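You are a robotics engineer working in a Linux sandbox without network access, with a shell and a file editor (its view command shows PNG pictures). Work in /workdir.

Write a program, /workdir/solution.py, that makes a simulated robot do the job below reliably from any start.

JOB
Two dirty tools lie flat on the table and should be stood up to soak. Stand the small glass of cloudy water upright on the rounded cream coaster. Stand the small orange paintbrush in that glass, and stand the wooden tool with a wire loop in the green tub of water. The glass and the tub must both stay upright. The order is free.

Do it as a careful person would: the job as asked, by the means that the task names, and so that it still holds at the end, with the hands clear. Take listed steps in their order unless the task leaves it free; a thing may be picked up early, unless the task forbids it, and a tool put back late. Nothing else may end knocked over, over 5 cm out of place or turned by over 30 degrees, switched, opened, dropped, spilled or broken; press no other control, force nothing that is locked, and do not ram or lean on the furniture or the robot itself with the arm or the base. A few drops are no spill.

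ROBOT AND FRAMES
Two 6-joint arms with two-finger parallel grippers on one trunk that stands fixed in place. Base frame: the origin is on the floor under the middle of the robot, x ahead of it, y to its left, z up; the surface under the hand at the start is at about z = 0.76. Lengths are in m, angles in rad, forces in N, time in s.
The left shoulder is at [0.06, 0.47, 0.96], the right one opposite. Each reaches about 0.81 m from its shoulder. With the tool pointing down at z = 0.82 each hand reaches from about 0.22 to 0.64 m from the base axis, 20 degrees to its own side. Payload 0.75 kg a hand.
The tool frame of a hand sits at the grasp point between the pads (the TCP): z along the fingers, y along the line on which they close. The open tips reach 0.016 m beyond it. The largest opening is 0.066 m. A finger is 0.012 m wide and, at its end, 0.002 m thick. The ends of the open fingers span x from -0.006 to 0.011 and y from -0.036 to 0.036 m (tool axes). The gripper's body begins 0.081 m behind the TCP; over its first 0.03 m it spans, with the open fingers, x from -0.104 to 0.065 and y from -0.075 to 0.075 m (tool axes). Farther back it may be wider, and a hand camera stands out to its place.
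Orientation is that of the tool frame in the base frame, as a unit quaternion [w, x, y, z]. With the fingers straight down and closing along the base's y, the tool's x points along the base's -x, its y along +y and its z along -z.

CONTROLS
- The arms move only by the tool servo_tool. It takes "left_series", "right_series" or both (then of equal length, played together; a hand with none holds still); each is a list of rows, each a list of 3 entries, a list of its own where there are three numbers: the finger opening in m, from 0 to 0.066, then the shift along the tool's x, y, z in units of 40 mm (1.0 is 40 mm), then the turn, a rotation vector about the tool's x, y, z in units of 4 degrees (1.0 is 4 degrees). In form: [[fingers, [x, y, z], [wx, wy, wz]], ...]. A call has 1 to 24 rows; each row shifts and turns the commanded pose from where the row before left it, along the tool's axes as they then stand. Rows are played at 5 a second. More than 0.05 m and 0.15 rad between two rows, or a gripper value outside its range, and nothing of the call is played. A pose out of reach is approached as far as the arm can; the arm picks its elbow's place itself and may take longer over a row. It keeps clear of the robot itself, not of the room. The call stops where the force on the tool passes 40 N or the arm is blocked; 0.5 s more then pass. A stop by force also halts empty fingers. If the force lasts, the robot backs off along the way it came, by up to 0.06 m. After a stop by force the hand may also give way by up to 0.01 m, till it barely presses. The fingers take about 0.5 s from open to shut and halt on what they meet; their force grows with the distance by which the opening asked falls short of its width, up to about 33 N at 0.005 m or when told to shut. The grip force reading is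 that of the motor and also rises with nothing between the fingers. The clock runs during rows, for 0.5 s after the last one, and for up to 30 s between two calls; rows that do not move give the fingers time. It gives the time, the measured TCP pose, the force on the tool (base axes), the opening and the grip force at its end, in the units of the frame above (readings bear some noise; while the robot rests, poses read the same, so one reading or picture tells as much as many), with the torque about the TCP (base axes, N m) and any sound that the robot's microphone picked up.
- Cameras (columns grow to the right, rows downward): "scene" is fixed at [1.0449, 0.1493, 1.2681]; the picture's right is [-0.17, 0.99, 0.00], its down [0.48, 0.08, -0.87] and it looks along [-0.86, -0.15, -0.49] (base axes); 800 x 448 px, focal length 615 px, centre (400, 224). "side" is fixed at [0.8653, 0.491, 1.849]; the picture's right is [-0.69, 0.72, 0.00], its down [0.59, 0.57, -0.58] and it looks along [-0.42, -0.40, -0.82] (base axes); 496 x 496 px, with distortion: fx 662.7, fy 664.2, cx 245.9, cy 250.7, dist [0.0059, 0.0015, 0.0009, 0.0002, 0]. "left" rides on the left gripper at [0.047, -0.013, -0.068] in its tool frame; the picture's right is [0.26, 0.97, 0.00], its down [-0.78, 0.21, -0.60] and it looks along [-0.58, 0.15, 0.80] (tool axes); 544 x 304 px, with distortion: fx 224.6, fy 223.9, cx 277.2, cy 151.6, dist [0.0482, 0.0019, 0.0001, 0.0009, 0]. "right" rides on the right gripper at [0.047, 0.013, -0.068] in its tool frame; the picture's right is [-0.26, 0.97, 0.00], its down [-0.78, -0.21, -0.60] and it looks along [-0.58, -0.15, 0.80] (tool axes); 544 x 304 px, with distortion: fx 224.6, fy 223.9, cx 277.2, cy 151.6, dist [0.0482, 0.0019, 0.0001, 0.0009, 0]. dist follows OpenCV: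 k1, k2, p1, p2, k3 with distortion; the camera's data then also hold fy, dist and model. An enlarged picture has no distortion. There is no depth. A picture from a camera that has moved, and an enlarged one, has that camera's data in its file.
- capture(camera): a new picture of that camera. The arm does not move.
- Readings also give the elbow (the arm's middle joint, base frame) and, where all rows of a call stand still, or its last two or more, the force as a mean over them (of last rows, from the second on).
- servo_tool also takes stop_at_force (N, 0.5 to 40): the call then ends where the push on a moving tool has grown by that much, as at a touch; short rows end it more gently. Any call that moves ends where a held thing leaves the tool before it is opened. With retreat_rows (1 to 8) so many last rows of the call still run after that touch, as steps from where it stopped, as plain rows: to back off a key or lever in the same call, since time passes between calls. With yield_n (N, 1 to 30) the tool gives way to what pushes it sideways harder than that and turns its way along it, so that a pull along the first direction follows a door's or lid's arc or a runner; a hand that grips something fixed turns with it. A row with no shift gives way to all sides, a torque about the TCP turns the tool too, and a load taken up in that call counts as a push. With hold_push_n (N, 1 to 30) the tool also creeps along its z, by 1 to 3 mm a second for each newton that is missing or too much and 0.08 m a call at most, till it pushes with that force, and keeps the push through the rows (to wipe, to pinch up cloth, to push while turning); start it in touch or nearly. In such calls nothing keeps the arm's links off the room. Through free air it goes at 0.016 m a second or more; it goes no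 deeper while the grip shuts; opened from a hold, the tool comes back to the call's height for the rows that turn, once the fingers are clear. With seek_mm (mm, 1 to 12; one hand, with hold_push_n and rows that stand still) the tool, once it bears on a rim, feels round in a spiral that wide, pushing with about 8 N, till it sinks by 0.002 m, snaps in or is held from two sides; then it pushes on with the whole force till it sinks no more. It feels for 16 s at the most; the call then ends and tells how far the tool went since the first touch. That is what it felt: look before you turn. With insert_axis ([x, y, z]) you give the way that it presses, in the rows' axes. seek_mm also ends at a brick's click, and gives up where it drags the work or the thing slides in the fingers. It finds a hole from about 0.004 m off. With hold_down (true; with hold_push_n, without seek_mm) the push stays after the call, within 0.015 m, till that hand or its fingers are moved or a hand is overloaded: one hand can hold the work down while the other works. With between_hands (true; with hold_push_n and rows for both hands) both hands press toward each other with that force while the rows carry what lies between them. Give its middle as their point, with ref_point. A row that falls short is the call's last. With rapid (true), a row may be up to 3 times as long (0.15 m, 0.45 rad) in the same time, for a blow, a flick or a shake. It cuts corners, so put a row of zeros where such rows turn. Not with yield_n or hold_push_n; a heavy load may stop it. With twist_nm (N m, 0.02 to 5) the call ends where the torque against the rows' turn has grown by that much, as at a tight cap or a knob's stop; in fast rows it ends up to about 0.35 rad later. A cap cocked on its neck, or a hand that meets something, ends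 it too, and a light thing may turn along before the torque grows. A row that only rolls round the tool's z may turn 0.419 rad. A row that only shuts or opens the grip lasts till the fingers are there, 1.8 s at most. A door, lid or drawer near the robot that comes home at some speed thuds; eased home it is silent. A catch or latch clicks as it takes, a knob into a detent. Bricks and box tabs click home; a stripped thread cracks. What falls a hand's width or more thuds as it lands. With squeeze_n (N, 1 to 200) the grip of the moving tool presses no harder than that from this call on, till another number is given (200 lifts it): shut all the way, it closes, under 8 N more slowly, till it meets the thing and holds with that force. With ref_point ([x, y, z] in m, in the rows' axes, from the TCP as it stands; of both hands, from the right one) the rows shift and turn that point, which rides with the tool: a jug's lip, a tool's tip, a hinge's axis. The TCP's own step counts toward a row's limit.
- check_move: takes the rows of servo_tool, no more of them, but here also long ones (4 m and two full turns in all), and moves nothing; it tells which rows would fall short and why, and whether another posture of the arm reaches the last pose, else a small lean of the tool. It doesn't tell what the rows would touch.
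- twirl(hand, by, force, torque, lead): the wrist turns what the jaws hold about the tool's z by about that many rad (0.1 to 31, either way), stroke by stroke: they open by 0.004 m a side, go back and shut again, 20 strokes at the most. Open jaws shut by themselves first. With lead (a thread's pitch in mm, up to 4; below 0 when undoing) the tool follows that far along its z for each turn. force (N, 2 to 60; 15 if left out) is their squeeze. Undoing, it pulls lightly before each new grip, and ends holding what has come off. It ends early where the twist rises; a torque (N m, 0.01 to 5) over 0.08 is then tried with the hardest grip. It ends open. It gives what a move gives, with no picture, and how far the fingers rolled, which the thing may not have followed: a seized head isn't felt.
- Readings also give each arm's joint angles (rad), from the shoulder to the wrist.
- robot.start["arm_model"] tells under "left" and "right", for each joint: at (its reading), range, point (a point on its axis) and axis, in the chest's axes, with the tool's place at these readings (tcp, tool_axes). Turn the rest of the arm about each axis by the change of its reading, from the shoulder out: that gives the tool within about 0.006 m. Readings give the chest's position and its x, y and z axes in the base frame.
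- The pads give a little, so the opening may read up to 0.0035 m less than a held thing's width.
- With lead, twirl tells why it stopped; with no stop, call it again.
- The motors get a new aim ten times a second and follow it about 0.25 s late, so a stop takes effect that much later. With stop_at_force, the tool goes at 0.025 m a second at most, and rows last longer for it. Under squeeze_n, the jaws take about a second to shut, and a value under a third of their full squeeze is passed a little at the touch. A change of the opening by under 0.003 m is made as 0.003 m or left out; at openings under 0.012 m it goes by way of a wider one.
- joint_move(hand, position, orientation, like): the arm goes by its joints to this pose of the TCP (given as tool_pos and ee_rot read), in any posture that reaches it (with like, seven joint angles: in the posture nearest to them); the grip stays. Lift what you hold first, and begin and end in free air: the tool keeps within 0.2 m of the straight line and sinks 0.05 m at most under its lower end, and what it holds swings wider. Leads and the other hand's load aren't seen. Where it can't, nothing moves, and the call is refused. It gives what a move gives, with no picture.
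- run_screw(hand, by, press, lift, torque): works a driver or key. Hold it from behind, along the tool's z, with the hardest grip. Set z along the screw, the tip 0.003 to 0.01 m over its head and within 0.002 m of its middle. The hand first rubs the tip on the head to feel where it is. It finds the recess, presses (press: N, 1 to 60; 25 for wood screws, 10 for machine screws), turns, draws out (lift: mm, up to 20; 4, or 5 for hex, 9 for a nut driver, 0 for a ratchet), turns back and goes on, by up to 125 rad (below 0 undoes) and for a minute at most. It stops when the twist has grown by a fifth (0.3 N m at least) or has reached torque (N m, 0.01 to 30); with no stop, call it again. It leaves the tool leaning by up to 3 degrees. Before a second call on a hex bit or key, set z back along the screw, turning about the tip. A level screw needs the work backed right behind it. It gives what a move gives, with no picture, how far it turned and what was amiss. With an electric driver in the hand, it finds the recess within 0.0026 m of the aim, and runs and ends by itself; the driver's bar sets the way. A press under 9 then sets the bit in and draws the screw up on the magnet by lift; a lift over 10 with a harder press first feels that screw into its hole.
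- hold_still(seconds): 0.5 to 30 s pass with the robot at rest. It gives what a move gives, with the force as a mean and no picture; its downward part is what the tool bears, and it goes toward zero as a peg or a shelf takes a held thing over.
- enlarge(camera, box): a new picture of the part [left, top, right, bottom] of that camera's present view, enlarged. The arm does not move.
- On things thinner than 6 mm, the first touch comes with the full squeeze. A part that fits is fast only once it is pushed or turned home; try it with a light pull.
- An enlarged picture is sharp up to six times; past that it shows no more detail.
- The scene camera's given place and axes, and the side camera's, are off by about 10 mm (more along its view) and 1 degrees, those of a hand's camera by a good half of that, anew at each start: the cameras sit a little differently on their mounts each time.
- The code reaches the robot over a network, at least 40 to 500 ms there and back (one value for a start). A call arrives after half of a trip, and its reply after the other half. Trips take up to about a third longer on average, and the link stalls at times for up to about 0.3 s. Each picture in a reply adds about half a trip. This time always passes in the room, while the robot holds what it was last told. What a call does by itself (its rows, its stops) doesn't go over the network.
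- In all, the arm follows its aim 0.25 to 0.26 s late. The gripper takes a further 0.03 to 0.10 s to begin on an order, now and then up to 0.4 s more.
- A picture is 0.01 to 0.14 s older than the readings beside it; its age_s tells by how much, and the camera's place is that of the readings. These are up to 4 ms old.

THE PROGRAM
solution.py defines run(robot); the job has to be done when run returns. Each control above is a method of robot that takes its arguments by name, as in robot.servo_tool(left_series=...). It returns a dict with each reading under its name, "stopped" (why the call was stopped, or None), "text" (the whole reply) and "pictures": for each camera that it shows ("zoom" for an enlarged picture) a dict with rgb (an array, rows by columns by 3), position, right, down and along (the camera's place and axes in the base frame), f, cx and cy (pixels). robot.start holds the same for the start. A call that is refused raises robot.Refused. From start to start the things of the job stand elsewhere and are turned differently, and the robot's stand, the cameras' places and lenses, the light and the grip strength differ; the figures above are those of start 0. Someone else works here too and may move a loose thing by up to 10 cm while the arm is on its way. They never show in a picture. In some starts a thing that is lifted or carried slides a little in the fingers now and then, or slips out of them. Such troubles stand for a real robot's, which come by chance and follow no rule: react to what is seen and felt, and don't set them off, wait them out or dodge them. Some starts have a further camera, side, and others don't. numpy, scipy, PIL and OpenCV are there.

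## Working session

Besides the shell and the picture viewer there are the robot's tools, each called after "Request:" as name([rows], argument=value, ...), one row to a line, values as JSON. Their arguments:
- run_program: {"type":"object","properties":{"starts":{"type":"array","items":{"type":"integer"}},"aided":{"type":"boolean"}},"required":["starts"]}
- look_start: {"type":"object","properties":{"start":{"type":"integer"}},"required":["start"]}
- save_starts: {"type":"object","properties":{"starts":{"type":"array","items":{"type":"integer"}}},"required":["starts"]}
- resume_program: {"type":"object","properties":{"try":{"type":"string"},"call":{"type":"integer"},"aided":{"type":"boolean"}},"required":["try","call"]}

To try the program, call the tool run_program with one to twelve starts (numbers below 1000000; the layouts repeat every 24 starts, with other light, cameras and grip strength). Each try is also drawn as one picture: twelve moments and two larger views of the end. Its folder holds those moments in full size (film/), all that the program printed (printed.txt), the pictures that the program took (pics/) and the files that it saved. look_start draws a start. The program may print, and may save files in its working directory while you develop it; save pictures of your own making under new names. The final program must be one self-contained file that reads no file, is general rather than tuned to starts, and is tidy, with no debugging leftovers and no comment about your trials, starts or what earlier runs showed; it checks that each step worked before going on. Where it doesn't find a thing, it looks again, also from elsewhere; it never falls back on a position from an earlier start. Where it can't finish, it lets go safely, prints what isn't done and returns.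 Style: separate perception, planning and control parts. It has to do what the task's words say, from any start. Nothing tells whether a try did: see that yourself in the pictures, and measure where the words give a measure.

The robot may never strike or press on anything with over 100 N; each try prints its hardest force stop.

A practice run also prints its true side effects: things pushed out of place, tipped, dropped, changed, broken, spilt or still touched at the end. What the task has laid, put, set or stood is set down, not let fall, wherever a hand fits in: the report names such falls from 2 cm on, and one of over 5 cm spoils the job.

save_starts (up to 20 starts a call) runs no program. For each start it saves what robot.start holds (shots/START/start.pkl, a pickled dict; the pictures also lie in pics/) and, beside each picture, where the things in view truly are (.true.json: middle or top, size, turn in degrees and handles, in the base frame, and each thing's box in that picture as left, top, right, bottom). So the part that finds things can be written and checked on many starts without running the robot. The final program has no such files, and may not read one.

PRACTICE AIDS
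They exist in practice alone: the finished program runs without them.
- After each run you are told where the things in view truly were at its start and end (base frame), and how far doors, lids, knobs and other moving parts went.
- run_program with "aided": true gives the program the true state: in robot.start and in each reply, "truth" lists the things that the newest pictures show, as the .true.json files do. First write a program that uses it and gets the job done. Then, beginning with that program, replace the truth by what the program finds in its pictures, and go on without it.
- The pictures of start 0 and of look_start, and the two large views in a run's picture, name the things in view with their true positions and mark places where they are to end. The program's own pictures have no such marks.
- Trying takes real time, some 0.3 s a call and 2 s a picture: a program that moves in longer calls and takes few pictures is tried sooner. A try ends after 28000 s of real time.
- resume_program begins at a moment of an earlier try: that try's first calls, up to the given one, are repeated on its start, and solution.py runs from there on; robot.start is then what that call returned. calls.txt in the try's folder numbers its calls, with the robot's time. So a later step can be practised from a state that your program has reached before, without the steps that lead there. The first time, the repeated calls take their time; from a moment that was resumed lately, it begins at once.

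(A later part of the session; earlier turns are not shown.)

```bash
cd /workdir/dev; cat parts/00_header.py parts/10_geometry.py parts/15_bodies.py parts/50_planning.py
```

```text
"""Stands the glass on the coaster, the paintbrush in the glass and the loop tool in the tub.

The robot first looks at the table from many sides. The table's speckle gives it the
errors of its joints and cameras and shows where clutter stands, and models of the five
things are fitted to the pictures. Then it moves one thing at a time: it plans a hold
that suits both the pick and the delivery, looks again before it grips, while it carries
and before it lets go, and checks the whole scene after every move.
"""

from contextlib import suppress
from dataclasses import dataclass, replace

import cv2
import numpy as np
from scipy import ndimage
from scipy.optimize import least_squares
from scipy.spatial.transform import Rotation

SIDES = ("left", "right")
UP = np.array([0.0, 0.0, 1.0])
TABLE_Z = 0.76
AREA_LOW, AREA_HIGH = np.array([0.16, -0.44]), np.array([0.80, 0.40])
WIDE_OPEN = 0.066


class Setback(Exception):
    """A step did not work; the robot has to look again and plan anew."""
# =============================================================================
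# Geometry
# =============================================================================

def rigid(rotation, position):
    """A 4x4 pose from a rotation matrix and a position."""
    pose = np.eye(4)
    pose[:3, :3], pose[:3, 3] = rotation, position
    return pose


def carry(pose, points):
    """Points given in the frame `pose`, expressed in its parent frame."""
    return np.asarray(points) @ pose[:3, :3].T + pose[:3, 3]


def nudged(pose, change):
    """`pose` shifted by change[:3] and turned about its own origin by change[3:]."""
    return rigid(cv2.Rodrigues(np.array(change[3:6], float))[0] @ pose[:3, :3],
                 pose[:3, 3] + change[:3])


def pose_change(old, new):
    """The inverse of `nudged`: the shift and rotation vector from old to new."""
    turn = Rotation.from_matrix(new[:3, :3] @ old[:3, :3].T).as_rotvec()
    return np.r_[new[:3, 3] - old[:3, 3], turn]


def unit(vectors):
    return vectors / np.linalg.norm(vectors, axis=-1, keepdims=True)


def heading(angle):
    """Level unit vectors for angles about the base's z."""
    return np.stack([np.cos(angle), np.sin(angle), np.zeros_like(angle)], -1)


def leaning(azimuth, lean):
    """Unit vectors that lean from upright toward an azimuth."""
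    return heading(azimuth) * np.sin(lean)[..., None] + UP * np.cos(lean)[..., None]


def wrap(angle):
    return (angle + np.pi) % (2 * np.pi) - np.pi


def ring(radius, height, count):
    return radius * heading(np.arange(count) * 2 * np.pi / count) + [0, 0, height]


def lattice(*axes):
    """Every combination of the values along the given axes, one to a row."""
    return np.stack(np.meshgrid(*axes, indexing="ij"), -1).reshape(-1, len(axes))


def padded(points, margin):
    """Points whose convex hull is larger by about `margin` all round."""
    return (points[:, None] + margin * np.r_[np.eye(3), -np.eye(3)]).reshape(-1, 3)


class Sheet:
    """A pixel grid laid on a plane in space."""

    def __init__(self, origin, col_axis, row_axis, size, step):
        self.origin, self.step = np.array(origin, float), step
        self.axes = np.array([col_axis, row_axis], float)
        self.size = tuple(int(round(side / step)) for side in size)

    @classmethod
    def level(cls, low, high, z, step):
        """The level rectangle between two corners; columns along x, rows along y."""
        return cls([low[0], low[1], z], [1, 0, 0], [0, 1, 0], np.subtract(high, low)[:2], step)

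    def points(self, pixels):
        return self.origin + self.step * np.asarray(pixels) @ self.axes

    def pixels(self, points):
        return (np.asarray(points) - self.origin) @ self.axes.T / self.step

    def grid(self):
        """The place of every pixel, as rows by columns by 3."""
        return self.points(np.stack(np.meshgrid(*map(np.arange, self.size)), -1))


def about(axis, angles):
    """Rotation matrices about the base's y (axis 1) or z (axis 2)."""
    angles = np.asarray(angles, float)
    i, j = (axis + 1) % 3, (axis + 2) % 3
    matrix = np.zeros(angles.shape + (3, 3))
    matrix[..., axis, axis] = 1
    matrix[..., i, i] = matrix[..., j, j] = np.cos(angles)
    matrix[..., j, i], matrix[..., i, j] = np.sin(angles), -np.sin(angles)
    return matrix


def stance_axes(stance):
    """The tool's axes for stances. A stance is (x, y, z, azimuth, tilt): the jaws
    close along a level line, the hand's camera faces the azimuth, and the fingers
    lean that way from straight down by the tilt."""
    stance = np.asarray(stance)
    return about(2, stance[..., 3]) @ about(1, np.pi - stance[..., 4])


class Kinematics:
    """One arm: a turret, a shoulder, an elbow and a spherical wrist."""

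    REAL_JOINTS = [0, 1, 3, 4, 5, 6]

    def __init__(self, model, chest):
        points, angles = np.array(model["point"]), model["at"]
        self.sense = np.sign(model["axis"][0][2])
        self.shoulder = points[1] + np.round(chest, 3)
        upper = points[3] - points[1]
        self.upper = np.linalg.norm(upper)
        self.crook = np.arctan2(upper @ heading(self.sense * angles[0]), upper[2]) - angles[1]
        self.fore = np.linalg.norm(points[5] - points[3])
        self.hand = np.linalg.norm(model["tcp"] - points[5])
        self.limits = np.array(model["range"])[self.REAL_JOINTS]
        # One posture throughout: the elbow bent and up, the wrist never straight or flipped.
        self.limits[2, 0], self.limits[3], self.limits[4, 0] = self.crook + 0.28, (-1.9, 1.9), 0.2

    def chain(self, joints):
        """The elbow, the wrist and the tool's axes for joint angles."""
        turret, lift, bend, roll, pitch, twist = np.moveaxis(np.asarray(joints), -1, 0)
        plane = about(2, self.sense * turret)
        elbow = self.shoulder + self.upper * (plane @ about(1, lift + self.crook))[..., 2]
        forearm = plane @ about(1, lift + bend)
        axes = forearm @ about(2, self.sense * roll) @ about(1, pitch) @ about(2, self.sense * twist)
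        return elbow, elbow + self.fore * forearm[..., 2], axes

    def pose(self, joints):
        _, wrist, axes = self.chain(joints)
        return rigid(axes, wrist + self.hand * axes[:, 2])

    def joints(self, stances):
        """The joint angles for stances, and by how much they stay inside their limits."""
        stances = np.asarray(stances, float)
        axes = stance_axes(stances)
        x, y, z = np.moveaxis(stances[..., :3] - self.hand * axes[..., 2] - self.shoulder, -1, 0)
        cosine = (x * x + y * y + z * z - self.upper ** 2 - self.fore ** 2) / (2 * self.upper * self.fore)
        bend = np.arccos(np.clip(cosine, -1, 1))
        lift = (np.arctan2(np.hypot(x, y), z)
                - np.arctan2(self.fore * np.sin(bend), self.upper + self.fore * np.cos(bend)))
        turret = np.arctan2(y, x)
        rest = np.swapaxes(about(2, turret) @ about(1, lift + bend), -1, -2) @ axes
        joints = np.stack([self.sense * turret, lift - self.crook, bend + self.crook,
                           self.sense * np.arctan2(rest[..., 1, 2], rest[..., 0, 2]),
                           np.arccos(np.clip(rest[..., 2, 2], -1, 1)),
                           self.sense * np.arctan2(rest[..., 2, 1], -rest[..., 2, 0])], -1)
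        return joints, np.minimum(joints - self.limits[:, 0], self.limits[:, 1] - joints).min(-1)

    def bearing(self, points):
        """The azimuth of points as seen from the shoulder."""
        offset = np.asarray(points)[..., :2] - self.shoulder[:2]
        return np.arctan2(offset[..., 1], offset[..., 0])

    def unwound(self, stances):
        """Stances with their azimuth within half a turn of the arm's own direction,
        so that going evenly from one to another never overwinds the wrist."""
        stances = np.array(stances, float)
        bearing = self.bearing(stances)
        stances[..., 3] = bearing + wrap(stances[..., 3] - bearing)
        return stances
# =============================================================================
# The things and the robot's own shape
# =============================================================================

@dataclass(frozen=True)
class Kind:
    """A thing of the job, seen as a cylinder. A vessel's axis runs up from its foot,
    a tool's from its dirty end to the end of its handle."""
    name: str
    length: float
    radius: float
    grips: tuple = ()           # where along the axis it is best held
    spare_grips: tuple = ()     # where else, if it lies hemmed in
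    floor: float = 0.0          # a vessel's inner floor over its foot
    foot_radius: float = 0.0


GLASS = Kind("glass", 0.050, 0.0225, grips=(0.031,), floor=0.005, foot_radius=0.0205)
TUB = Kind("tub", 0.065, 0.045, floor=0.004, foot_radius=0.039)
COASTER = Kind("coaster", 0.008, 0.036, foot_radius=0.036)
BRUSH = Kind("paintbrush", 0.087, 0.0027, grips=(0.072, 0.050), spare_grips=(0.032, 0.019))
LOOP_TOOL = Kind("wire loop tool", 0.144, 0.006, grips=(0.115, 0.078), spare_grips=(0.045, 0.133))
KINDS = (TUB, COASTER, GLASS, LOOP_TOOL, BRUSH)
TOOLS = (BRUSH, LOOP_TOOL)
WALL = 0.002
GOALS = {GLASS: COASTER, LOOP_TOOL: TUB, BRUSH: GLASS}


@dataclass
class Thing:
    """A thing at its place, in the base frame or, if it is held, in the tool frame."""
    kind: Kind
    base: np.ndarray
    axis: np.ndarray

    @classmethod
    def between(cls, start, end, radius):
        """A plain cylinder."""
        return cls(Kind("cylinder", np.linalg.norm(end - start), radius), start, unit(end - start))

    def at(self, distance):
        return self.base + np.multiply.outer(distance, self.axis)

    @property
    def middle(self):
        return self.at(self.kind.length / 2)

    @property
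    def is_standing(self):
        return self.axis[2] > 0.4

    @property
    def is_raised_tool(self):
        """Whether this is a tool that doesn't lie flat on the table."""
        return self.kind in TOOLS and self.middle[2] > TABLE_Z + self.kind.radius + 0.002

    def is_like(self, other):
        return bool(other) and np.linalg.norm(self.base - other.base) < 0.01 and self.axis @ other.axis > 0.95

    def carried(self, pose):
        return Thing(self.kind, carry(pose, self.base), pose[:3, :3] @ self.axis)

    def distance(self, points):
        offset = points - self.middle
        along = offset @ self.axis
        across = np.sqrt(np.maximum(np.einsum("...i,...i", offset, offset) - along ** 2, 0))
        return box_distance(across - self.kind.radius, abs(along) - self.kind.length / 2)

    def surface(self):
        """Points on the cylinder."""
        first = unit(np.cross(self.axis, np.eye(3)[np.argmin(abs(self.axis))]))
        slim = self.kind in TOOLS
        hoop = ring(self.kind.radius, 0, 3 if slim else 12) @ [first, np.cross(self.axis, first), self.axis]
        return (self.at(np.linspace(0, self.kind.length, 7 if slim else 2))[:, None] + hoop).reshape(-1, 3)


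def box_distance(*beyond):
    """The signed distance from a box, given how far a point lies beyond each pair of faces."""
    beyond = np.array(beyond)
    return np.linalg.norm(np.maximum(beyond, 0), axis=0) + np.minimum(beyond.max(0), 0)


# Parts of a hand, each between two cross-sections (z, x from, x to, y from, y to).
LINK_RADIUS = 0.035
FINGERTIP, FINGERTIP_HALF_WIDTH = 0.016, 0.005
FINGER_PARTS = [((FINGERTIP, -0.005, 0.005, 0, 0.002), (-0.040, -0.027, 0.027, 0, 0.024)),
                ((-0.040, -0.027, 0.027, 0, 0.024), (-0.081, -0.020, 0.020, 0, 0.028))]
BODY_PARTS = [((-0.078, -0.025, 0.025, -0.076, 0.076), (-0.112, -0.035, 0.035, -0.076, 0.076)),
              ((-0.112, -0.032, 0.032, -0.03, 0.03), (-0.235, -0.035, 0.035, -0.035, 0.035)),
              ((-0.096, -0.102, -0.055, -0.025, 0.025), (-0.150, -0.108, -0.03, -0.025, 0.025)),
              ((-0.066, 0.035, 0.06, -0.028, 0.028), (-0.096, 0.03, 0.068, -0.028, 0.028))]


def part_points(part, spacing):
    """Points along the outlines of a part's cross-sections, at most `spacing` apart."""
    ends = np.array(part)
    points = []
    for z, x0, x1, y0, y1 in np.linspace(*ends, 1 + int(np.ceil(np.ptp(ends[:, 0]) / spacing))):
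        xs, ys = (np.linspace(a, b, 1 + int(np.ceil((b - a) / spacing))) for a, b in ((x0, x1), (y0, y1)))
        points += [(x, y, z) for x in xs for y in ys if x in (x0, x1) or y in (y0, y1)]
    return np.array(points)


def finger_points(opening, spacing):
    """The points of each part of both fingers."""
    return [(part_points(part, spacing) + [0, opening / 2, 0]) * [1, sign, 1]
            for part in FINGER_PARTS for sign in (1, -1)]


def body_points(spacing):
    """The points of each other part of a hand."""
    return [part_points(part, spacing) for part in BODY_PARTS]
# =============================================================================
# Planning
# =============================================================================
# A placing is (x, y, z, azimuth, lean): where a thing's base is, and how far its
# axis leans from upright toward the azimuth. A hold is a Thing in the tool frame.


def stance_of(side, x, y, z, azimuth, tilt):
    """A stance given for the left arm, in degrees, or its mirror image for the right."""
    mirror = 1 if side == "left" else -1
    return np.array([x, mirror * y, z, mirror * np.radians(azimuth), np.radians(tilt)])


AZIMUTHS = np.radians(np.arange(0, 360, 15))
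# Out of the way, with the camera on the table.
HOMES = {side: stance_of(side, 0.33, 0.38, 1.06, -72, 33) for side in SIDES}


@dataclass
class Visit:
    """The stances of a hand before, at and after taking or leaving a thing."""
    side: str
    hold: Thing
    stances: np.ndarray
    cost: float


def opening_for(kind):
    """How far the jaws open round a thing."""
    return min(2 * kind.radius + 0.024, WIDE_OPEN)


def holds_of(kind):
    """The ways to take a thing off the table, each with its drawback."""
    if kind is GLASS:
        choices = [(0.0, tilt, 0.006, (tilt / 1.2) ** 2) for tilt in np.radians(np.arange(-10, 61, 7))]
    else:
        # A lying tool is pinched with the fingertips on the table, the better the more upright they stand.
        choices = [(lean, tilt, FINGERTIP + (FINGERTIP_HALF_WIDTH * abs(np.sin(tilt)) - kind.radius) / np.cos(tilt),
                    0.007 / kind.radius * (tilt / 0.8) ** 2)
                   for lean in (np.pi / 2, -np.pi / 2) for tilt in np.radians(np.arange(-32, 49, 8))]
    for grip in kind.grips + kind.spare_grips:
        for lean, tilt, depth, drawback in choices:
            axis = -np.array([np.sin(lean + tilt), 0, np.cos(lean + tilt)])
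            yield Thing(kind, depth * UP - grip * axis, axis), drawback + 2 * (grip in kind.spare_grips)


def placings_of(thing):
    """The placings that describe a thing as it stands or lies."""
    if thing.kind is GLASS:
        turns = lattice(AZIMUTHS, [0.0])
    else:
        azimuth, lean = np.arctan2(thing.axis[1], thing.axis[0]), np.arccos(thing.axis[2])
        turns = np.array([(azimuth, lean), (azimuth + np.pi, -lean)])
< truncated lines 357-360 >
...s_for_pick(thing, hold):
    """The placings in which a thing may be taken, and their drawbacks. To gain reach,
    a lying tool may be pinched askew; it swings into line as the jaws shut."""
    if thing.kind is GLASS:
        return placings_of(thing), 0.0
    grip, skews = -hold.base[0] / hold.axis[0], np.linspace(-0.9, 0.9, 7)
    axes = about(2, skews) @ thing.axis
    placings = [placings_of(Thing(thing.kind, thing.at(grip) - grip * axis, axis)) for axis in axes]
    return np.concatenate(placings), np.repeat(2.5 * abs(skews), 2)


def placings_at_goal(kind, goal):
    """The placings in which a thing may be let go at its goal, and their drawbacks.
    A tool is left with its dirty end just over the vessel's floor and its handle
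    just off the rim; it rests best with that end a little beyond the middle."""
    if kind is GLASS:
        return placings_of(Thing(kind, goal.at(goal.kind.length), UP)), 0.0
    gap, vessel = 0.003, goal.kind
    azimuth, lean = lattice(AZIMUTHS, np.radians(np.r_[-44:-10:3, 11:45:3])).T
    beyond = ((vessel.length - vessel.floor - gap) * np.tan(abs(lean))
              + (kind.radius + gap) / np.cos(lean) - (vessel.radius - WALL))
    bases = goal.at(vessel.floor + gap) - (np.sign(lean) * beyond)[:, None] * heading(azimuth)
    share = beyond / vessel.foot_radius
    usable = (share > -0.35) & (share < 0.45)
    return np.c_[bases, azimuth, lean][usable], 6 * (share[usable] - 0.15) ** 2


def stances_for(hold, placings):
    """The stances that put a held thing into these placings, also if it sits askew in the jaws."""
    stances, (x, skew, z) = np.array(placings, float), hold.axis
    lean = np.copysign(np.arccos(np.clip(np.cos(stances[..., 4]) / np.hypot(x, z), -1, 1)), stances[..., 4])
    if hold.kind is not GLASS:
        stances[..., 3] -= np.arctan(skew / (np.hypot(x, z) * np.sin(lean) + 1e-9))
    stances[..., 4] = wrap(np.arctan2(-x, -z) - lean)
    stances[..., :3] -= stance_axes(stances) @ hold.base
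    return stances


def shifted(stances, shift):
    return stances + np.concatenate([shift, np.zeros(np.shape(shift)[:-1] + (2,))], -1)


def effort(starts, ends):
    """How far stances lie apart, a radian of turn counting as 0.15 m."""
    return np.linalg.norm((ends - starts) * [1, 1, 1, 0.15, 0.15], axis=-1)


class Planner:
    """Chooses holds, stances and routes for the things and arms as they are now."""

    BACK_OFF = 0.06
    LEAST_MARGIN = 0.02     # to the joints' limits

    def __init__(self, kinematics, clutter, things, stances):
        self.kinematics, self.clutter, self.things, self.stances = kinematics, clutter, things, stances
        self.body = np.concatenate(body_points(0.018))
        self.limbs = {}
        for side, stance in stances.items():
            elbow, wrist, _ = kinematics[side].chain(kinematics[side].joints(stance)[0])
            self.limbs[side] = [Thing.between(elbow, wrist, LINK_RADIUS), Thing.between(wrist, stance[:3], 0.08)]

    def strain(self, side, stances, opening, load=None, touched=(), least_margin=LEAST_MARGIN):
        """A cost for each stance that grows near the joints' limits and near obstacles,
        and is infinite where the stance is impossible."""
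        margin = self.kinematics[side].joints(stances)[1]
        able = margin > least_margin
        fingers = np.concatenate(finger_points(opening, 0.014))
        parts = np.concatenate([fingers, self.body] + ([load.surface()] if load else []))
        points = stances[able][:, None, :3] + parts @ np.swapaxes(stance_axes(stances[able]), 1, 2)
        room = self.clutter.distance(points)
        first = len(fingers) if touched else 0
        room[:, first:] = np.minimum(room, points[..., 2] - TABLE_Z)[:, first:]
        for thing in list(self.things.values()) + self.limbs[other(side)]:
            if not (load and (thing.kind is load.kind or thing.is_standing and GOALS.get(thing.kind) is load.kind)):
                first = len(fingers) if thing.kind in touched else 0
                room[:, first:] = np.minimum(room[:, first:], thing.distance(points[:, first:]))
        room = room.min(1, initial=1.0)
        cost = np.full(margin.shape, np.inf)
        cost[able] = np.where(room > 0.003, 2 * np.maximum(1 - margin[able] / 0.33, 0) ** 2
                              + 3 * np.maximum(1 - room / 0.025, 0) ** 2, np.inf)
        return cost

    def _visits(self, side, hold, placings, rise):
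        """For each placing: the stance with the empty hand backed off, at the thing,
        and with the thing raised; and the cost of the three."""
        kind = hold.kind
        at = self.kinematics[side].unwound(stances_for(hold, placings))
        stances = np.stack([shifted(at, -self.BACK_OFF * stance_axes(at)[..., 2]), at, shifted(at, rise * UP)], 1)
        cost = np.where(self.kinematics[side].joints(stances)[1].min(1) > 0.04, 0.3 * at[:, 4] ** 2, np.inf)
        for index, weight, load in ((1, 1.0, None), (0, 0.3, None), (2, 0.3, hold)):
            able = np.isfinite(cost)
            cost[able] += weight * self.strain(side, stances[able, index], opening_for(kind), load, [kind])
        return stances, cost

    def _best(self, side, hold, stances, costs, like=None):
        """The cheapest visit. One like a visit already begun is preferred."""
        costs = costs + 0.5 * effort(self.stances[side], stances[:, 0])
        if like:
            costs += 30 * np.minimum(effort(like.stances[1], stances[:, 1]), 0.05)
        return Visit(side, hold, stances[np.argmin(costs)], costs.min())

    def pick(self, side, hold, misses=()):
        """The easiest visit that takes a thing in this hold, unlike those that came to nothing."""
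        placings, drawbacks = placings_for_pick(self.things[hold.kind], hold)
        stances, costs = self._visits(side, hold, placings, lift_for(hold.kind))
        for miss in misses:
            costs += 2 * (miss.side == side) * ramp(effort(miss.stances[1], stances[:, 1]), 0.06, 0.02)
        return self._best(side, hold, stances, costs + drawbacks)

    def same_pick(self, visit):
        """A pick already begun, aimed at where the thing is now. None if it is not possible there."""
        side, hold = visit.side, visit.hold
        placings, _ = placings_for_pick(self.things[hold.kind], hold)
        stances, costs = self._visits(side, hold, placings, lift_for(hold.kind))
        alike = np.isfinite(costs) & (effort(visit.stances[1], stances[:, 1]) < 0.015)
        return self._best(side, hold, stances[alike], costs[alike]) if alike.any() else None

    def delivery(self, side, hold, like=None):
        goal = self.things[GOALS[hold.kind]]
        placings, drawbacks = placings_at_goal(hold.kind, goal)
        rise = lift_for(GLASS) if hold.kind is GLASS else goal.kind.length + 0.025
        stances, costs = self._visits(side, hold, placings, rise)
        costs += drawbacks + 1.5 * self._fall_risk(stances[:, 2], hold)
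        return self._best(side, hold, stances[:, ::-1], costs, like)

    def _room_at(self, points, ignored):
        """How far points on the table are from its edge, from clutter and from the things not ignored."""
        rooms = [thing.distance(points) for thing in self.things.values() if thing.kind not in ignored]
        return np.min([self.clutter.room_at(points), *rooms], 0)

    def _free_placings(self, kind):
        """Placings on the bare table, as spots by ways of describing each, with drawbacks."""
        spots = np.c_[lattice(np.arange(0.26, 0.58, 0.03), np.arange(-0.21, 0.22, 0.03), [TABLE_Z])]
        if kind is GLASS:
            things = [Thing(kind, spot, UP) for spot in spots]
        else:
            things = [Thing(kind, spot + kind.radius * UP - axis * kind.length / 2, axis)
                      for spot in spots for axis in heading(AZIMUTHS)]
        points = np.array([thing.at(np.linspace(0, kind.length, 9)) for thing in things])
        room = self._room_at(points, [kind]).min(1) - kind.radius
        usable = np.flatnonzero(room > 0.015)
        return (np.array([placings_of(things[index]) for index in usable]),
                np.maximum(1 - room[usable] / 0.05, 0) ** 2)

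    def set_down(self, side, hold, like=None):
        """A visit that leaves the held thing on the table, if possible where one of
        the arms can take it on to its goal."""
        kind = hold.kind
        placings, drawbacks = self._free_placings(kind)
        if not len(placings):
            return Visit(side, hold, None, np.inf)
        flat = placings.reshape(-1, 5)
        onward = np.full(len(placings), 100.0)
        later = Planner(self.kinematics, self.clutter, self.things, HOMES)
        for visit in later._deliveries(kind):
            costs = later._visits(visit.side, visit.hold, flat, lift_for(kind))[1]
            onward = np.minimum(onward, visit.cost + costs.reshape(len(placings), -1).min(1))
        stances, costs = self._visits(side, hold, flat, lift_for(kind))
        return self._best(side, hold, stances[:, ::-1], costs + np.repeat(drawbacks + onward, placings.shape[1]), like)

    def _deliveries(self, kind, most=5):
        """The easiest deliveries of a thing, whatever its present place."""
        visits = []
        for hold, drawback in holds_of(kind) if GOALS[kind] in self.things else ():
            for side in SIDES:
                visits.append(self.delivery(side, hold))
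                visits[-1].cost += drawback
        return sorted((visit for visit in visits if np.isfinite(visit.cost)), key=lambda visit: visit.cost)[:most]

    def transfer(self, kind, misses):
        """The pick that starts a thing's best way to its goal, and whether that way
        leads through a stop on the table. Its cost is that of the whole way."""
        options, relay_cost = [], 2.0 if kind is GLASS else 1.4
        for hold, drawback in holds_of(kind):
            for side in SIDES:
                visit = self.pick(side, hold, misses)
                visit.cost += drawback
                if np.isfinite(visit.cost):
                    options.append((visit.cost + self.delivery(side, hold).cost, False, visit))
        if min((cost for cost, _, _ in options), default=0) > relay_cost + 1.0:
            for side in SIDES:
                visits = [visit for _, _, visit in options if visit.side == side]
                if visits:
                    visit = min(visits, key=lambda visit: visit.cost)
                    options.append((visit.cost + self.set_down(side, visit.hold).cost + relay_cost, True, visit))
        cost, relayed, visit = min(options, key=lambda option: option[0], default=(np.inf, False, None))
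        return (replace(visit, cost=cost), relayed) if cost < 100 else (None, False)

    def route(self, side, goal, opening, load=None):
        """Stances that lead the hand clear of everything to `goal`, or None. The
        wrist goes in straight legs, which keeps it in reach. A load is kept low,
        and over the bare table."""
        kinematics = self.kinematics[side]
        ends = np.array([self.stances[side], kinematics.unwound(goal)])
        start, end = shifted(ends, -kinematics.hand * stance_axes(ends)[..., 2])
        outward = heading(kinematics.bearing((start + end) / 2))
        detours = [[*(pull * outward + swing * np.cross(UP, outward)), turn, 0]
                   for pull, swing, turn in lattice([0, -0.06, -0.13, 0.06, 0.12], [0, -0.1, 0.1], [0, -0.8, 0.8])]
        ways = []
        for rise in (0.0, 0.03, 0.07, 0.12, 0.17):
            height = max(start[2], end[2]) + rise
            for share in (0.0, 0.4, 1.0):
                first, last = (shifted(wrist, share * (height - wrist[2]) * UP) for wrist in (start, end))
                middle = shifted((first + last) / 2, (1 - share) * rise * UP)
                ways += [[start, first, middle + detour, last, end] for detour in detours]
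        ways = np.array(ways)
        lengths = effort(ways[:, :-1], ways[:, 1:])
        prices = 3 * lengths.sum(1) + (20 if load and load.kind is GLASS else 0) * (ways[:, 2, 2] - end[2])
        # Stances next to the two ends may be as tight as the ends themselves.
        least_margin = min(self.LEAST_MARGIN, kinematics.joints(ends[0])[1] - self.LEAST_MARGIN)
        allowed = np.minimum(self.strain(side, ends, opening, load, (), least_margin), 5.0)
        best, best_price = None, np.inf
        for index in np.argsort(prices):
            if prices[index] >= best_price:
                break
            reached = np.r_[0, np.cumsum(lengths[index] + 1e-9)]
            marks = np.arange(0.012, reached[-1], 0.012)
            wrists = np.stack([np.interp(marks, reached, column) for column in ways[index].T], 1)
            stances = shifted(wrists, kinematics.hand * stance_axes(wrists)[..., 2])
            price = prices[index] + (self._exposure(stances, load) if load else 0)
            if price >= best_price or kinematics.joints(stances)[1].min(initial=1) <= least_margin:
                continue
            excuse = np.where(marks < 0.04, allowed[0], 0) + np.where(marks > reached[-1] - 0.04, allowed[1], 0)
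            price += 2 * (self.strain(side, stances, opening, load, (), least_margin) - excuse).max(initial=0)
            if price < best_price:
                best, best_price = np.r_[stances, ends[1:]], price
        return best

    def _exposure(self, stances, load):
        """A cost for the stances in which a load is over anything but the bare table or its
        goal, and for those in which a tool would strike something if it swung down in the jaws."""
        spots = stances[:, :3] + stance_axes(stances) @ load.middle
        spots[:, 2] = TABLE_Z
        costs = 0.08 * ramp(self._room_at(spots, [load.kind, GOALS[load.kind]]), 0.04, 0.01)
        costs += 0.2 * self._fall_risk(stances, load)
        if load.kind in TOOLS:
            ends = np.c_[stances[:, :2], np.maximum(stances[:, 2] - np.linalg.norm(load.base), TABLE_Z)]
            rooms = [thing.distance(ends) for thing in self.things.values() if thing.kind in (GLASS, TUB)]
            costs += 0.2 * ramp(np.min([self.clutter.distance(ends), *rooms], 0), 0.025, 0.005)
        return costs.sum()

    def _fall_risk(self, stances, load):
        """For each stance, roughly the chance that a load dropped there ends off the table.
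        The higher it is the farther it strays, and a leaning tool skids the way it leans."""
        axes = stance_axes(stances)
        middles, along = stances[:, :3] + axes @ load.middle, axes @ load.axis
        height = np.maximum(middles[:, 2:] - TABLE_Z, 0.01)
        ends = middles + np.multiply.outer(np.linspace(0, 3, 5), height * along[:, 2:] * along)
        return ramp(self.clutter.to_edge_at(ends), 0.5 * height[:, 0], 0).mean(0)


def lift_for(kind):
    """How far a thing is raised off the table before it is carried."""
    return 0.03 if kind is GLASS else 0.04


def other(side):
    return SIDES[1 - SIDES.index(side)]
```

```bash
cd /workdir/dev; cat parts/60_control.py parts/70_job.py
```

```text
# =============================================================================
# Control
# =============================================================================

class Arm:
    """Moves one arm through true stances, allowing for its calibration and friction."""

    # How far a joint's aim must lead it, against friction and weight, to move it toward larger or smaller angles.
    LEAD_UP = np.array([0.003, -0.004, 0.002, 0.004, 0.003, 0.006])
    LEAD_DOWN = np.array([-0.003, -0.041, -0.014, -0.005, -0.006, -0.003])
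    SPARE_LEAD = (LEAD_UP - LEAD_DOWN) / 3 + 0.01
    ROWS_PER_CALL = 24

    def __init__(self, rig, side):
        self.rig, self.side = rig, side
        self.kinematics = rig.kinematics[side]
        self.opening = WIDE_OPEN
        self.aim = self.slack

    @property
    def readings(self):
        return np.array(self.rig.reply[f"{self.side}_joint angles"])[Kinematics.REAL_JOINTS]

    @property
    def slack(self):
        """The aim at which the joints pull neither way."""
        return self.readings + (self.LEAD_UP + self.LEAD_DOWN) / 2

    @property
    def pose(self):
        return self.rig.calibration.tool_pose(self.side, self.readings)

    @property
    def stance(self):
        pose = self.pose
        azimuth = np.arctan2(-pose[0, 1], pose[1, 1])
        tilt = np.arctan2(pose[:3, 2] @ heading(azimuth), -pose[2, 2])
        return self.kinematics.unwound([*pose[:3, 3], azimuth, tilt])

    @property
    def width(self):
        return self.rig.reply[f"{self.side}_gripper_width"]

    @property
    def support(self):
        """The upward force on the hand, with the joints' friction in it."""
        return self.rig.reply[f"{self.side}_ft_force"][2]

    def follow(self, route, pace=1.0, opening=None):
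        """Goes through the stances of `route` in turn, easing in and out."""
        self.opening = self.opening if opening is None else opening
        corners = np.array([self.stance, *self.kinematics.unwound(route)])
        legs = np.diff(corners, axis=0)
        rows = np.maximum(np.linalg.norm(legs[:, :3], axis=1) / 0.022,
                          np.linalg.norm(legs[:, 3:], axis=1) / 0.085) / pace
        reached = np.r_[0, np.cumsum(rows + 1e-9)]
        calls = int(np.ceil(reached[-1] / (self.ROWS_PER_CALL - 4)))
        length = reached[-1] / calls
        count = int(np.ceil(length)) + (3 if length > 2 else 1)
        speeds = np.minimum(np.minimum(np.arange(count) + 1, count - np.arange(count)), 2.5)
        for call in range(calls):
            marks = length * (call + np.cumsum(speeds) / speeds.sum())
            stances = np.stack([np.interp(marks, reached, column) for column in corners.T], 1)
            self._play(self._aims(stances))

    def settle(self, stance, tolerance=0.002):
        """Corrects what friction left of the way to `stance`."""
        for _ in range(3):
            if np.linalg.norm(self.pose[:3, 3] - stance[:3]) < tolerance:
                return
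            self._play(self._aims([stance]) * 2)

    def touch_down(self, stance):
        """Goes to just over `stance`, and on down by small steps until the hand or its load bears lightly."""
        self.follow([shifted(stance, 0.008 * UP)], pace=0.4)
        heights, free = [], 4.0
        for _ in range(20):
            now = self.stance
            heights.append(now[2] - stance[2])
            stalled = len(heights) > 3 and heights[-4] - heights[-1] < 0.0004
            bearing = self.support > free + (4 if heights[-1] < 0.005 else 10)
            if bearing or heights[-1] < (0.002 if stalled else -0.006):
                break
            if heights[-1] > 0.004:
                free = np.clip(self.support, free, 7.0)
            wanted = (now + stance) / 2
            wanted[2] = now[2] - 0.0015
            self._play(self._aims([wanted]))
        if heights[-1] > 0.006:
            raise Setback(f"the {self.side} hand bears on something before it is down")
        self.rest(share=0.5)

    def rest(self, share=1.0):
        """Takes the pull, or a share of it, off the joints, so that the arm doesn't creep or press on."""
        self._play([self.aim + share * (self.slack - self.aim)])

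    def anchor(self):
        """Gives the arm its aim as an absolute pose, in free air. Rows only add to the
        aim, and at the start or after a stop it is not exactly known."""
        pose = self.kinematics.pose(self.aim)
        orientation = np.roll(Rotation.from_matrix(pose[:3, :3]).as_quat(), 1)
        with suppress(Setback):
            self._send("joint_move", self.aim, hand=self.side, position=pose[:3, 3].tolist(),
                       orientation=orientation.tolist(), like=self.rig.reply[f"{self.side}_joint angles"])

    def grip(self, opening, steps):
        """Moves the jaws gently to an opening, and gives them time to get there. If a
        fingertip catches on the table, the arm gives way and the jaws go on from there."""
        self.opening = opening
        for _ in range(3):
            openings = np.r_[np.linspace(self.width, opening, steps + 1)[1:], opening, opening]
            with suppress(Setback):
                return self._play([self.aim] * len(openings), openings)
        raise Setback(f"the {self.side} jaws are stuck")

    def _aims(self, stances):
        """Joint aims that bring the tool to each stance despite the joints' friction."""
        at, aims = self.readings, []
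        lead = self.aim - at
        for wanted in self.rig.calibration.readings_for(self.side, stances):
            up, down = wanted - at > 0.0008, wanted - at < -0.0008
            lead = np.where(up, np.maximum(lead, self.LEAD_UP), lead)
            lead = np.where(down, np.minimum(lead, self.LEAD_DOWN), lead)
            lead = np.clip(lead, self.LEAD_DOWN - self.SPARE_LEAD, self.LEAD_UP + self.SPARE_LEAD)
            at = np.where(up | down, wanted, at)
            aims.append(wanted + lead)
        return aims

    def _rows(self, start, end, opening):
        """The row from one aim to the next, or several where that is too far for one."""
        step = pose_change(np.eye(4), np.linalg.inv(self.kinematics.pose(start)) @ self.kinematics.pose(end))
        if np.linalg.norm(step[:3]) > 0.04 or np.linalg.norm(step[3:]) > 0.12:
            middle = (start + end) / 2
            return self._rows(start, middle, opening) + self._rows(middle, end, opening)
        return [[float(opening), (step[:3] / 0.04).tolist(), (np.degrees(step[3:]) / 4).tolist()]]

    def _play(self, aims, openings=None):
        openings = np.full(len(aims), self.opening) if openings is None else openings.clip(0, WIDE_OPEN)
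        rows = [row for leg in zip([self.aim, *aims], aims, openings) for row in self._rows(*leg)]
        for first in range(0, len(rows), self.ROWS_PER_CALL):
            self._send("servo_tool", aims[-1], **{f"{self.side}_series": rows[first:first + self.ROWS_PER_CALL]})

    def _send(self, control, aim, **arguments):
        reply = self.rig.reply = self.rig.call(control, **arguments)
        self.aim = self.slack if reply["stopped"] else aim
        if reply["stopped"]:
            raise Setback(f"the {self.side} arm stopped: {reply['stopped']}")


class Rig:
    """The robot: its two arms, its cameras and their calibration."""

    def __init__(self, robot):
        self.robot, self.reply = robot, robot.start
        self.lenses = robot.start["pictures"]
        self.kinematics = {side: Kinematics(robot.start["arm_model"][side], robot.start["chest position"])
                           for side in SIDES}
        self.calibration = Calibration(self.kinematics, self.lenses)
        self.arms = {side: Arm(self, side) for side in SIDES}
        self.mounts = {side: np.linalg.inv(self.arms[side].pose) @ told_pose(self.lenses[side]) for side in SIDES}

    def call(self, control, **arguments):
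        try:
            return getattr(self.robot, control)(**arguments)
        except self.robot.Refused as refusal:
            raise Setback(f"a call was refused: {refusal}") from None

    def look(self, cameras, points, detail):
        """A view from each camera that can see some of the points, enlarged to about
        `detail` pixels per metre."""
        joints = {side: arm.readings for side, arm in self.arms.items()}
        openings = {side: arm.width for side, arm in self.arms.items()}
        views = []
        for camera in cameras:
            lens = self.lenses[camera]
            told = (self.kinematics[camera].pose(joints[camera]) @ self.mounts[camera]
                    if camera in SIDES else told_pose(lens))
            to_camera = np.linalg.inv(self.calibration.camera_pose(camera, told, joints))
            boxes, depth = zoom_boxes(lens, carry(to_camera, points), detail)
            tiles = [self.call("enlarge", camera=camera, box=box)["pictures"]["zoom"] for box in boxes]
            if tiles:
                views.append(View(camera, tiles, depth, joints, openings))
                self.calibration.place(views[-1])
        return views
# =============================================================================
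# The job
# =============================================================================

class Job:
    """Looks, plans and moves one thing at a time until everything is at its goal."""

    # Between them, these show all of the table from many sides and turn every joint.
    LOOKOUTS = [(0.28, 0.10, 1.02, 10, -14), (0.41, 0.10, 1.02, 25, -5), (0.50, 0.10, 0.99, -20, 18),
                (0.46, 0.12, 0.98, -120, 12), (0.44, 0.14, 1.00, -175, -15), (0.30, 0.08, 0.99, -85, -8),
                (0.36, 0.20, 0.98, -55, 28)]
    TABLE = lattice(np.linspace(0.2, 0.74, 19), np.linspace(-0.38, 0.32, 24), [TABLE_Z])
    BALL = np.array([point for point in lattice(*[np.linspace(-1, 1, 7)] * 3) if point @ point < 1.1])
    MOST_MOVES = 14

    def __init__(self, robot):
        self.rig = Rig(robot)
        self.arms, self.cameras = self.rig.arms, list(self.rig.lenses)
        self.scene, self.hold = None, None
        self.misses = {kind: [] for kind in GOALS}      # the picks that left a thing where it still is

    def run(self):
        try:
            self.survey()
            for _ in range(self.MOST_MOVES):
                choice = self.choose()
                if choice is None:
                    break
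                self.move(*choice)
        except Setback as setback:
            print(f"Giving up: {setback}.")
        for kind in self.scene.left_to_do() if self.scene else GOALS:
            print(f"Not done: the {kind.name} was not seen standing on or in the {GOALS[kind].name}.")

    def move(self, visit, relayed):
        """Takes one thing a stage toward its goal, and looks at the outcome."""
        kind = visit.hold.kind
        before = self.scene.things[kind]
        try:
            self.take(visit)
            self.leave(visit.side, relayed)
        except Setback as setback:
            print(f"Trying again: {setback}.")
            self.let_go(visit.side)
        self.go_home(visit.side)
        self.check()
        self.misses[kind] = self.misses[kind] + [visit] if self.scene.things[kind].is_like(before) else []

    # ----- knowing where things are

    def survey(self):
        """Calibrates the robot on the table and finds the things and the clutter."""
        for side, arm in self.arms.items():
            arm.follow([HOMES[side]], opening=WIDE_OPEN)
            arm.anchor()
            arm.rest()
        for shift in ([0, 0, 0], [-0.02, 0.02, 0.01], [0.01, -0.02, -0.01]):
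            views = self.rig.look([camera for camera in self.rig.lenses if camera not in SIDES], self.TABLE, 1700)
            for side, arm in self.arms.items():
                for lookout in self.LOOKOUTS:
                    arm.follow([shifted(stance_of(side, *lookout), shift)])
                    arm.rest()
                    views += self.rig.look([side], self.TABLE, 1200)
                arm.follow([HOMES[side]])
                arm.rest()
            agreeing = self.rig.calibration.fit(views)
            if all(agreeing.count(side) > len(self.LOOKOUTS) / 2 for side in SIDES):
                self.cameras = [camera for camera in self.rig.lenses if camera in agreeing]
                self.scene = Scene([view for view in views if view.camera in self.cameras])
                if not self.scene.lost:
                    return
        if not self.scene:
            raise Setback("the cameras could not be calibrated")

    def glance(self, things):
        """Close views of the places of some things, from every camera."""
        points = padded(np.concatenate([thing.surface() for thing in things]), 0.025)
        return self.rig.look(self.cameras, points, 1800)

    def look_at(self, kind):
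        """Looks for a thing at its last place. Tells whether it is seen to have moved."""
        last = self.scene.things[kind]
        self.scene.update([kind], self.glance([last]))
        return not self.scene.things[kind].is_like(last)

    def check(self):
        """Looks whether the things are where they should be, and searches for those that aren't."""
        for kind in sorted(self.scene.things, key=KINDS.index):
            # What has moved may have been only partly in the picture.
            if self.look_at(kind):
                self.look_at(kind)
        self.search(SIDES)

    def search(self, free_sides):
        """Looks all over the table for what is lost: from where the cameras are, and
        then from the lookouts of the hands that are free."""
        if not self.scene.lost:
            return
        views = self.rig.look(self.cameras, self.TABLE, 1400)
        self.scene.update(self.scene.lost, views, anywhere=True)
        for side in free_sides:
            if self.scene.lost:
                for lookout in self.LOOKOUTS:
                    with suppress(Setback):
                        self.travel(side, stance_of(side, *lookout), WIDE_OPEN)
                        views += self.rig.look([side], self.TABLE, 1200)
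                self.go_home(side)
                self.scene.update(self.scene.lost, views, anywhere=True)

    def is_holding(self, side):
        """Whether the jaws stand as wide as the thing that they should hold."""
        radius = self.hold.kind.radius if self.hold else np.inf
        return 0.6 * radius < self.arms[side].width < 2 * radius + 0.003

    def feel(self, side):
        if not self.is_holding(side):
            raise Setback(f"the {self.hold.kind.name} is not in the {side} hand")

    def watch_hold(self, side, kinds=()):
        """Measures how the held thing sits in the hand, and where some other things are.
        Unless the thing clearly sits as it did, a look all round the fingers follows."""
        self.feel(side)
        pose, held = self.arms[side].pose, self.hold.kind
        views = self.glance([self.hold.carried(pose)] + [self.scene.things[kind] for kind in kinds])
        hold = self.scene.measure_hold(self.hold, pose, views)
        if not self.hold.is_like(hold):
            all_round = self.rig.look(self.cameras, pose[:3, 3] + held.length * self.BALL, 1800)
            hold = self.scene.measure_hold(hold or self.hold, pose, all_round, anywhere=True)
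        if not hold:
            raise Setback(f"the {held.name} is not to be seen in the {side} hand")
        self.hold = hold
        self.scene.update(kinds, views)

    # ----- deciding

    def planner(self):
        stances = {side: arm.stance for side, arm in self.arms.items()}
        return Planner(self.rig.kinematics, self.scene.clutter, self.scene.things, stances)

    def choose(self):
        """The next pick: the glass before the tools, the easier tool first."""
        choices = []
        for kind in filter(self.scene.is_known, self.scene.left_to_do()):
            if self.scene.things[kind].is_raised_tool:
                self.scene.clutter.level_under(self.scene.things[kind])
            visit, relayed = self.planner().transfer(kind, self.misses[kind])
            if visit and kind is GLASS:
                return visit, relayed
            if visit:
                choices.append((visit, relayed))
        return min(choices, key=lambda choice: choice[0].cost, default=None)

    # ----- moving

    def travel(self, side, goal, opening, hold=None, short=0.0):
        """Goes by a clear route to a stance, or until it is `short` of it."""
        arm = self.arms[side]
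        route = self.planner().route(side, goal, arm.width if hold else opening, hold)
        if route is None:
            raise Setback(f"no clear way for the {side} arm")
        route = route[:1 + np.argmax(np.linalg.norm(route[:, :3] - goal[:3], axis=1) <= short)]
        arm.follow(route, pace=0.45 if hold and hold.kind is GLASS else 0.9, opening=opening)
        arm.rest()

    def go_home(self, side):
        arm, home = self.arms[side], HOMES[side]
        route = self.planner().route(side, home, arm.opening)
        arm.follow([shifted(arm.stance, 0.1 * UP), home] if route is None else route)
        arm.grip(WIDE_OPEN, steps=1)
        arm.anchor()
        arm.rest()

    def take(self, visit):
        """Picks a thing up."""
        side, kind, arm = visit.side, visit.hold.kind, self.arms[visit.side]
        self.travel(side, visit.stances[0], opening_for(kind))
        visit = self.aim_again(visit)
        before, at, _ = visit.stances
        arm.follow([at + (before - at) * (0.65 if kind is GLASS else 0.35)], pace=0.4)
        arm.rest()
        visit = self.aim_again(visit)
        _, at, raised = visit.stances
        # Only the table is felt for: anything else under a tool might give way and be pinched with it.
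        if kind is GLASS or self.scene.things[kind].is_raised_tool:
            arm.follow([at], pace=0.3)
            arm.settle(at)
        else:
            arm.touch_down(at)
        self.hold = visit.hold
        arm.grip(0.0, steps=6)
        self.feel(side)
        arm.follow([raised], pace=0.3)
        arm.settle(raised, 0.005)
        self.watch_hold(side)

    def aim_again(self, visit):
        """The same pick, aimed at where the thing is now seen."""
        kind = visit.hold.kind
        self.look_at(kind)
        if kind in self.scene.lost:
            raise Setback(f"the {kind.name} is not where it was")
        again = self.planner().same_pick(visit)
        if not again:
            raise Setback(f"the {kind.name} cannot be taken as planned where it now is")
        return again

    def leave(self, side, on_table):
        """Brings the held thing to its goal, or to a stop on the table, and lets go."""
        arm = self.arms[side]
        for _ in range(3):
            above, at, after = self.line_up(side, on_table)
            if self.lower(side, at, on_table):
                self.release(side)
                arm.follow([after], pace=0.4)
                return
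            arm.follow([above], pace=0.3)
        raise Setback(f"the {self.hold.kind.name} does not go into its place")

    def line_up(self, side, on_table):
        """Carries the held thing to over its place, as both are seen from there.
        Gives the stances for leaving it."""
        kind, arm, visit, arrived = self.hold.kind, self.arms[side], None, False
        for _ in range(7):
            plan = self.planner().set_down if on_table else self.planner().delivery
            last, visit = visit, plan(side, self.hold, visit)
            if np.isinf(visit.cost):
                raise Setback(f"no place for the {kind.name}")
            if arrived and effort(last.stances[0], visit.stances[0]) < 0.02:
                arm.follow(visit.stances[:1], pace=0.3)
                arm.settle(visit.stances[0])
                return visit.stances
            # The glass stops short for a look: had it slid down in the jaws, it would sweep the coaster away.
            arrived = bool(last) or kind is not GLASS or on_table
            self.travel(side, visit.stances[0], 0.0, self.hold, short=0.0 if arrived else 0.1)
            self.watch_hold(side, [] if on_table else [GOALS[kind]])
            if not on_table and not self.scene.is_known(kind):
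                self.search([other(side)])
                # A coaster that shows nowhere else is hidden under the glass.
                if kind in TOOLS and not self.scene.is_known(kind):
                    raise Setback(f"the {GOALS[kind].name} is not to be seen")
        raise Setback(f"the {kind.name} does not line up with its place")

    def lower(self, side, stance, on_table):
        """Lowers the held thing into its place. Tells whether it may be let go there."""
        kind, arm = self.hold.kind, self.arms[side]
        try:
            if on_table or kind is GLASS:
                arm.touch_down(stance)
                return True
            arm.follow([stance], pace=0.25)
            arm.settle(stance)
            self.watch_hold(side, [GOALS[kind]])
        except Setback:
            self.feel(side)
            return False
        self.search([])
        return self.scene.is_over_goal(kind)

    def release(self, side):
        arm, kind = self.arms[side], self.hold.kind
        self.scene.things[kind], self.hold = self.hold.carried(arm.pose), None
        arm.grip(opening_for(kind), steps=5)

    def let_go(self, side):
        """Sets down what the hand still holds, if need be right where it is, and draws the open hand back."""
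        arm = self.arms[side]
        if self.is_holding(side):
            try:
                arm.follow([shifted(arm.stance, 0.03 * UP)], pace=0.3)
                return self.leave(side, on_table=True)
            except Setback:
                if self.is_holding(side):
                    self.lower_in_place(side)
        if self.hold:
            self.release(side)
        arm.follow([shifted(arm.stance, -Planner.BACK_OFF * arm.pose[:3, 2])], pace=0.5)

    def lower_in_place(self, side):
        arm = self.arms[side]
        lowest = carry(arm.pose, np.concatenate([self.hold.surface(), *finger_points(arm.width, 0.02)]))[:, 2].min()
        with suppress(Setback):
            arm.touch_down(shifted(arm.stance, (TABLE_Z - lowest) * UP))


def run(robot):
    Job(robot).run()
```

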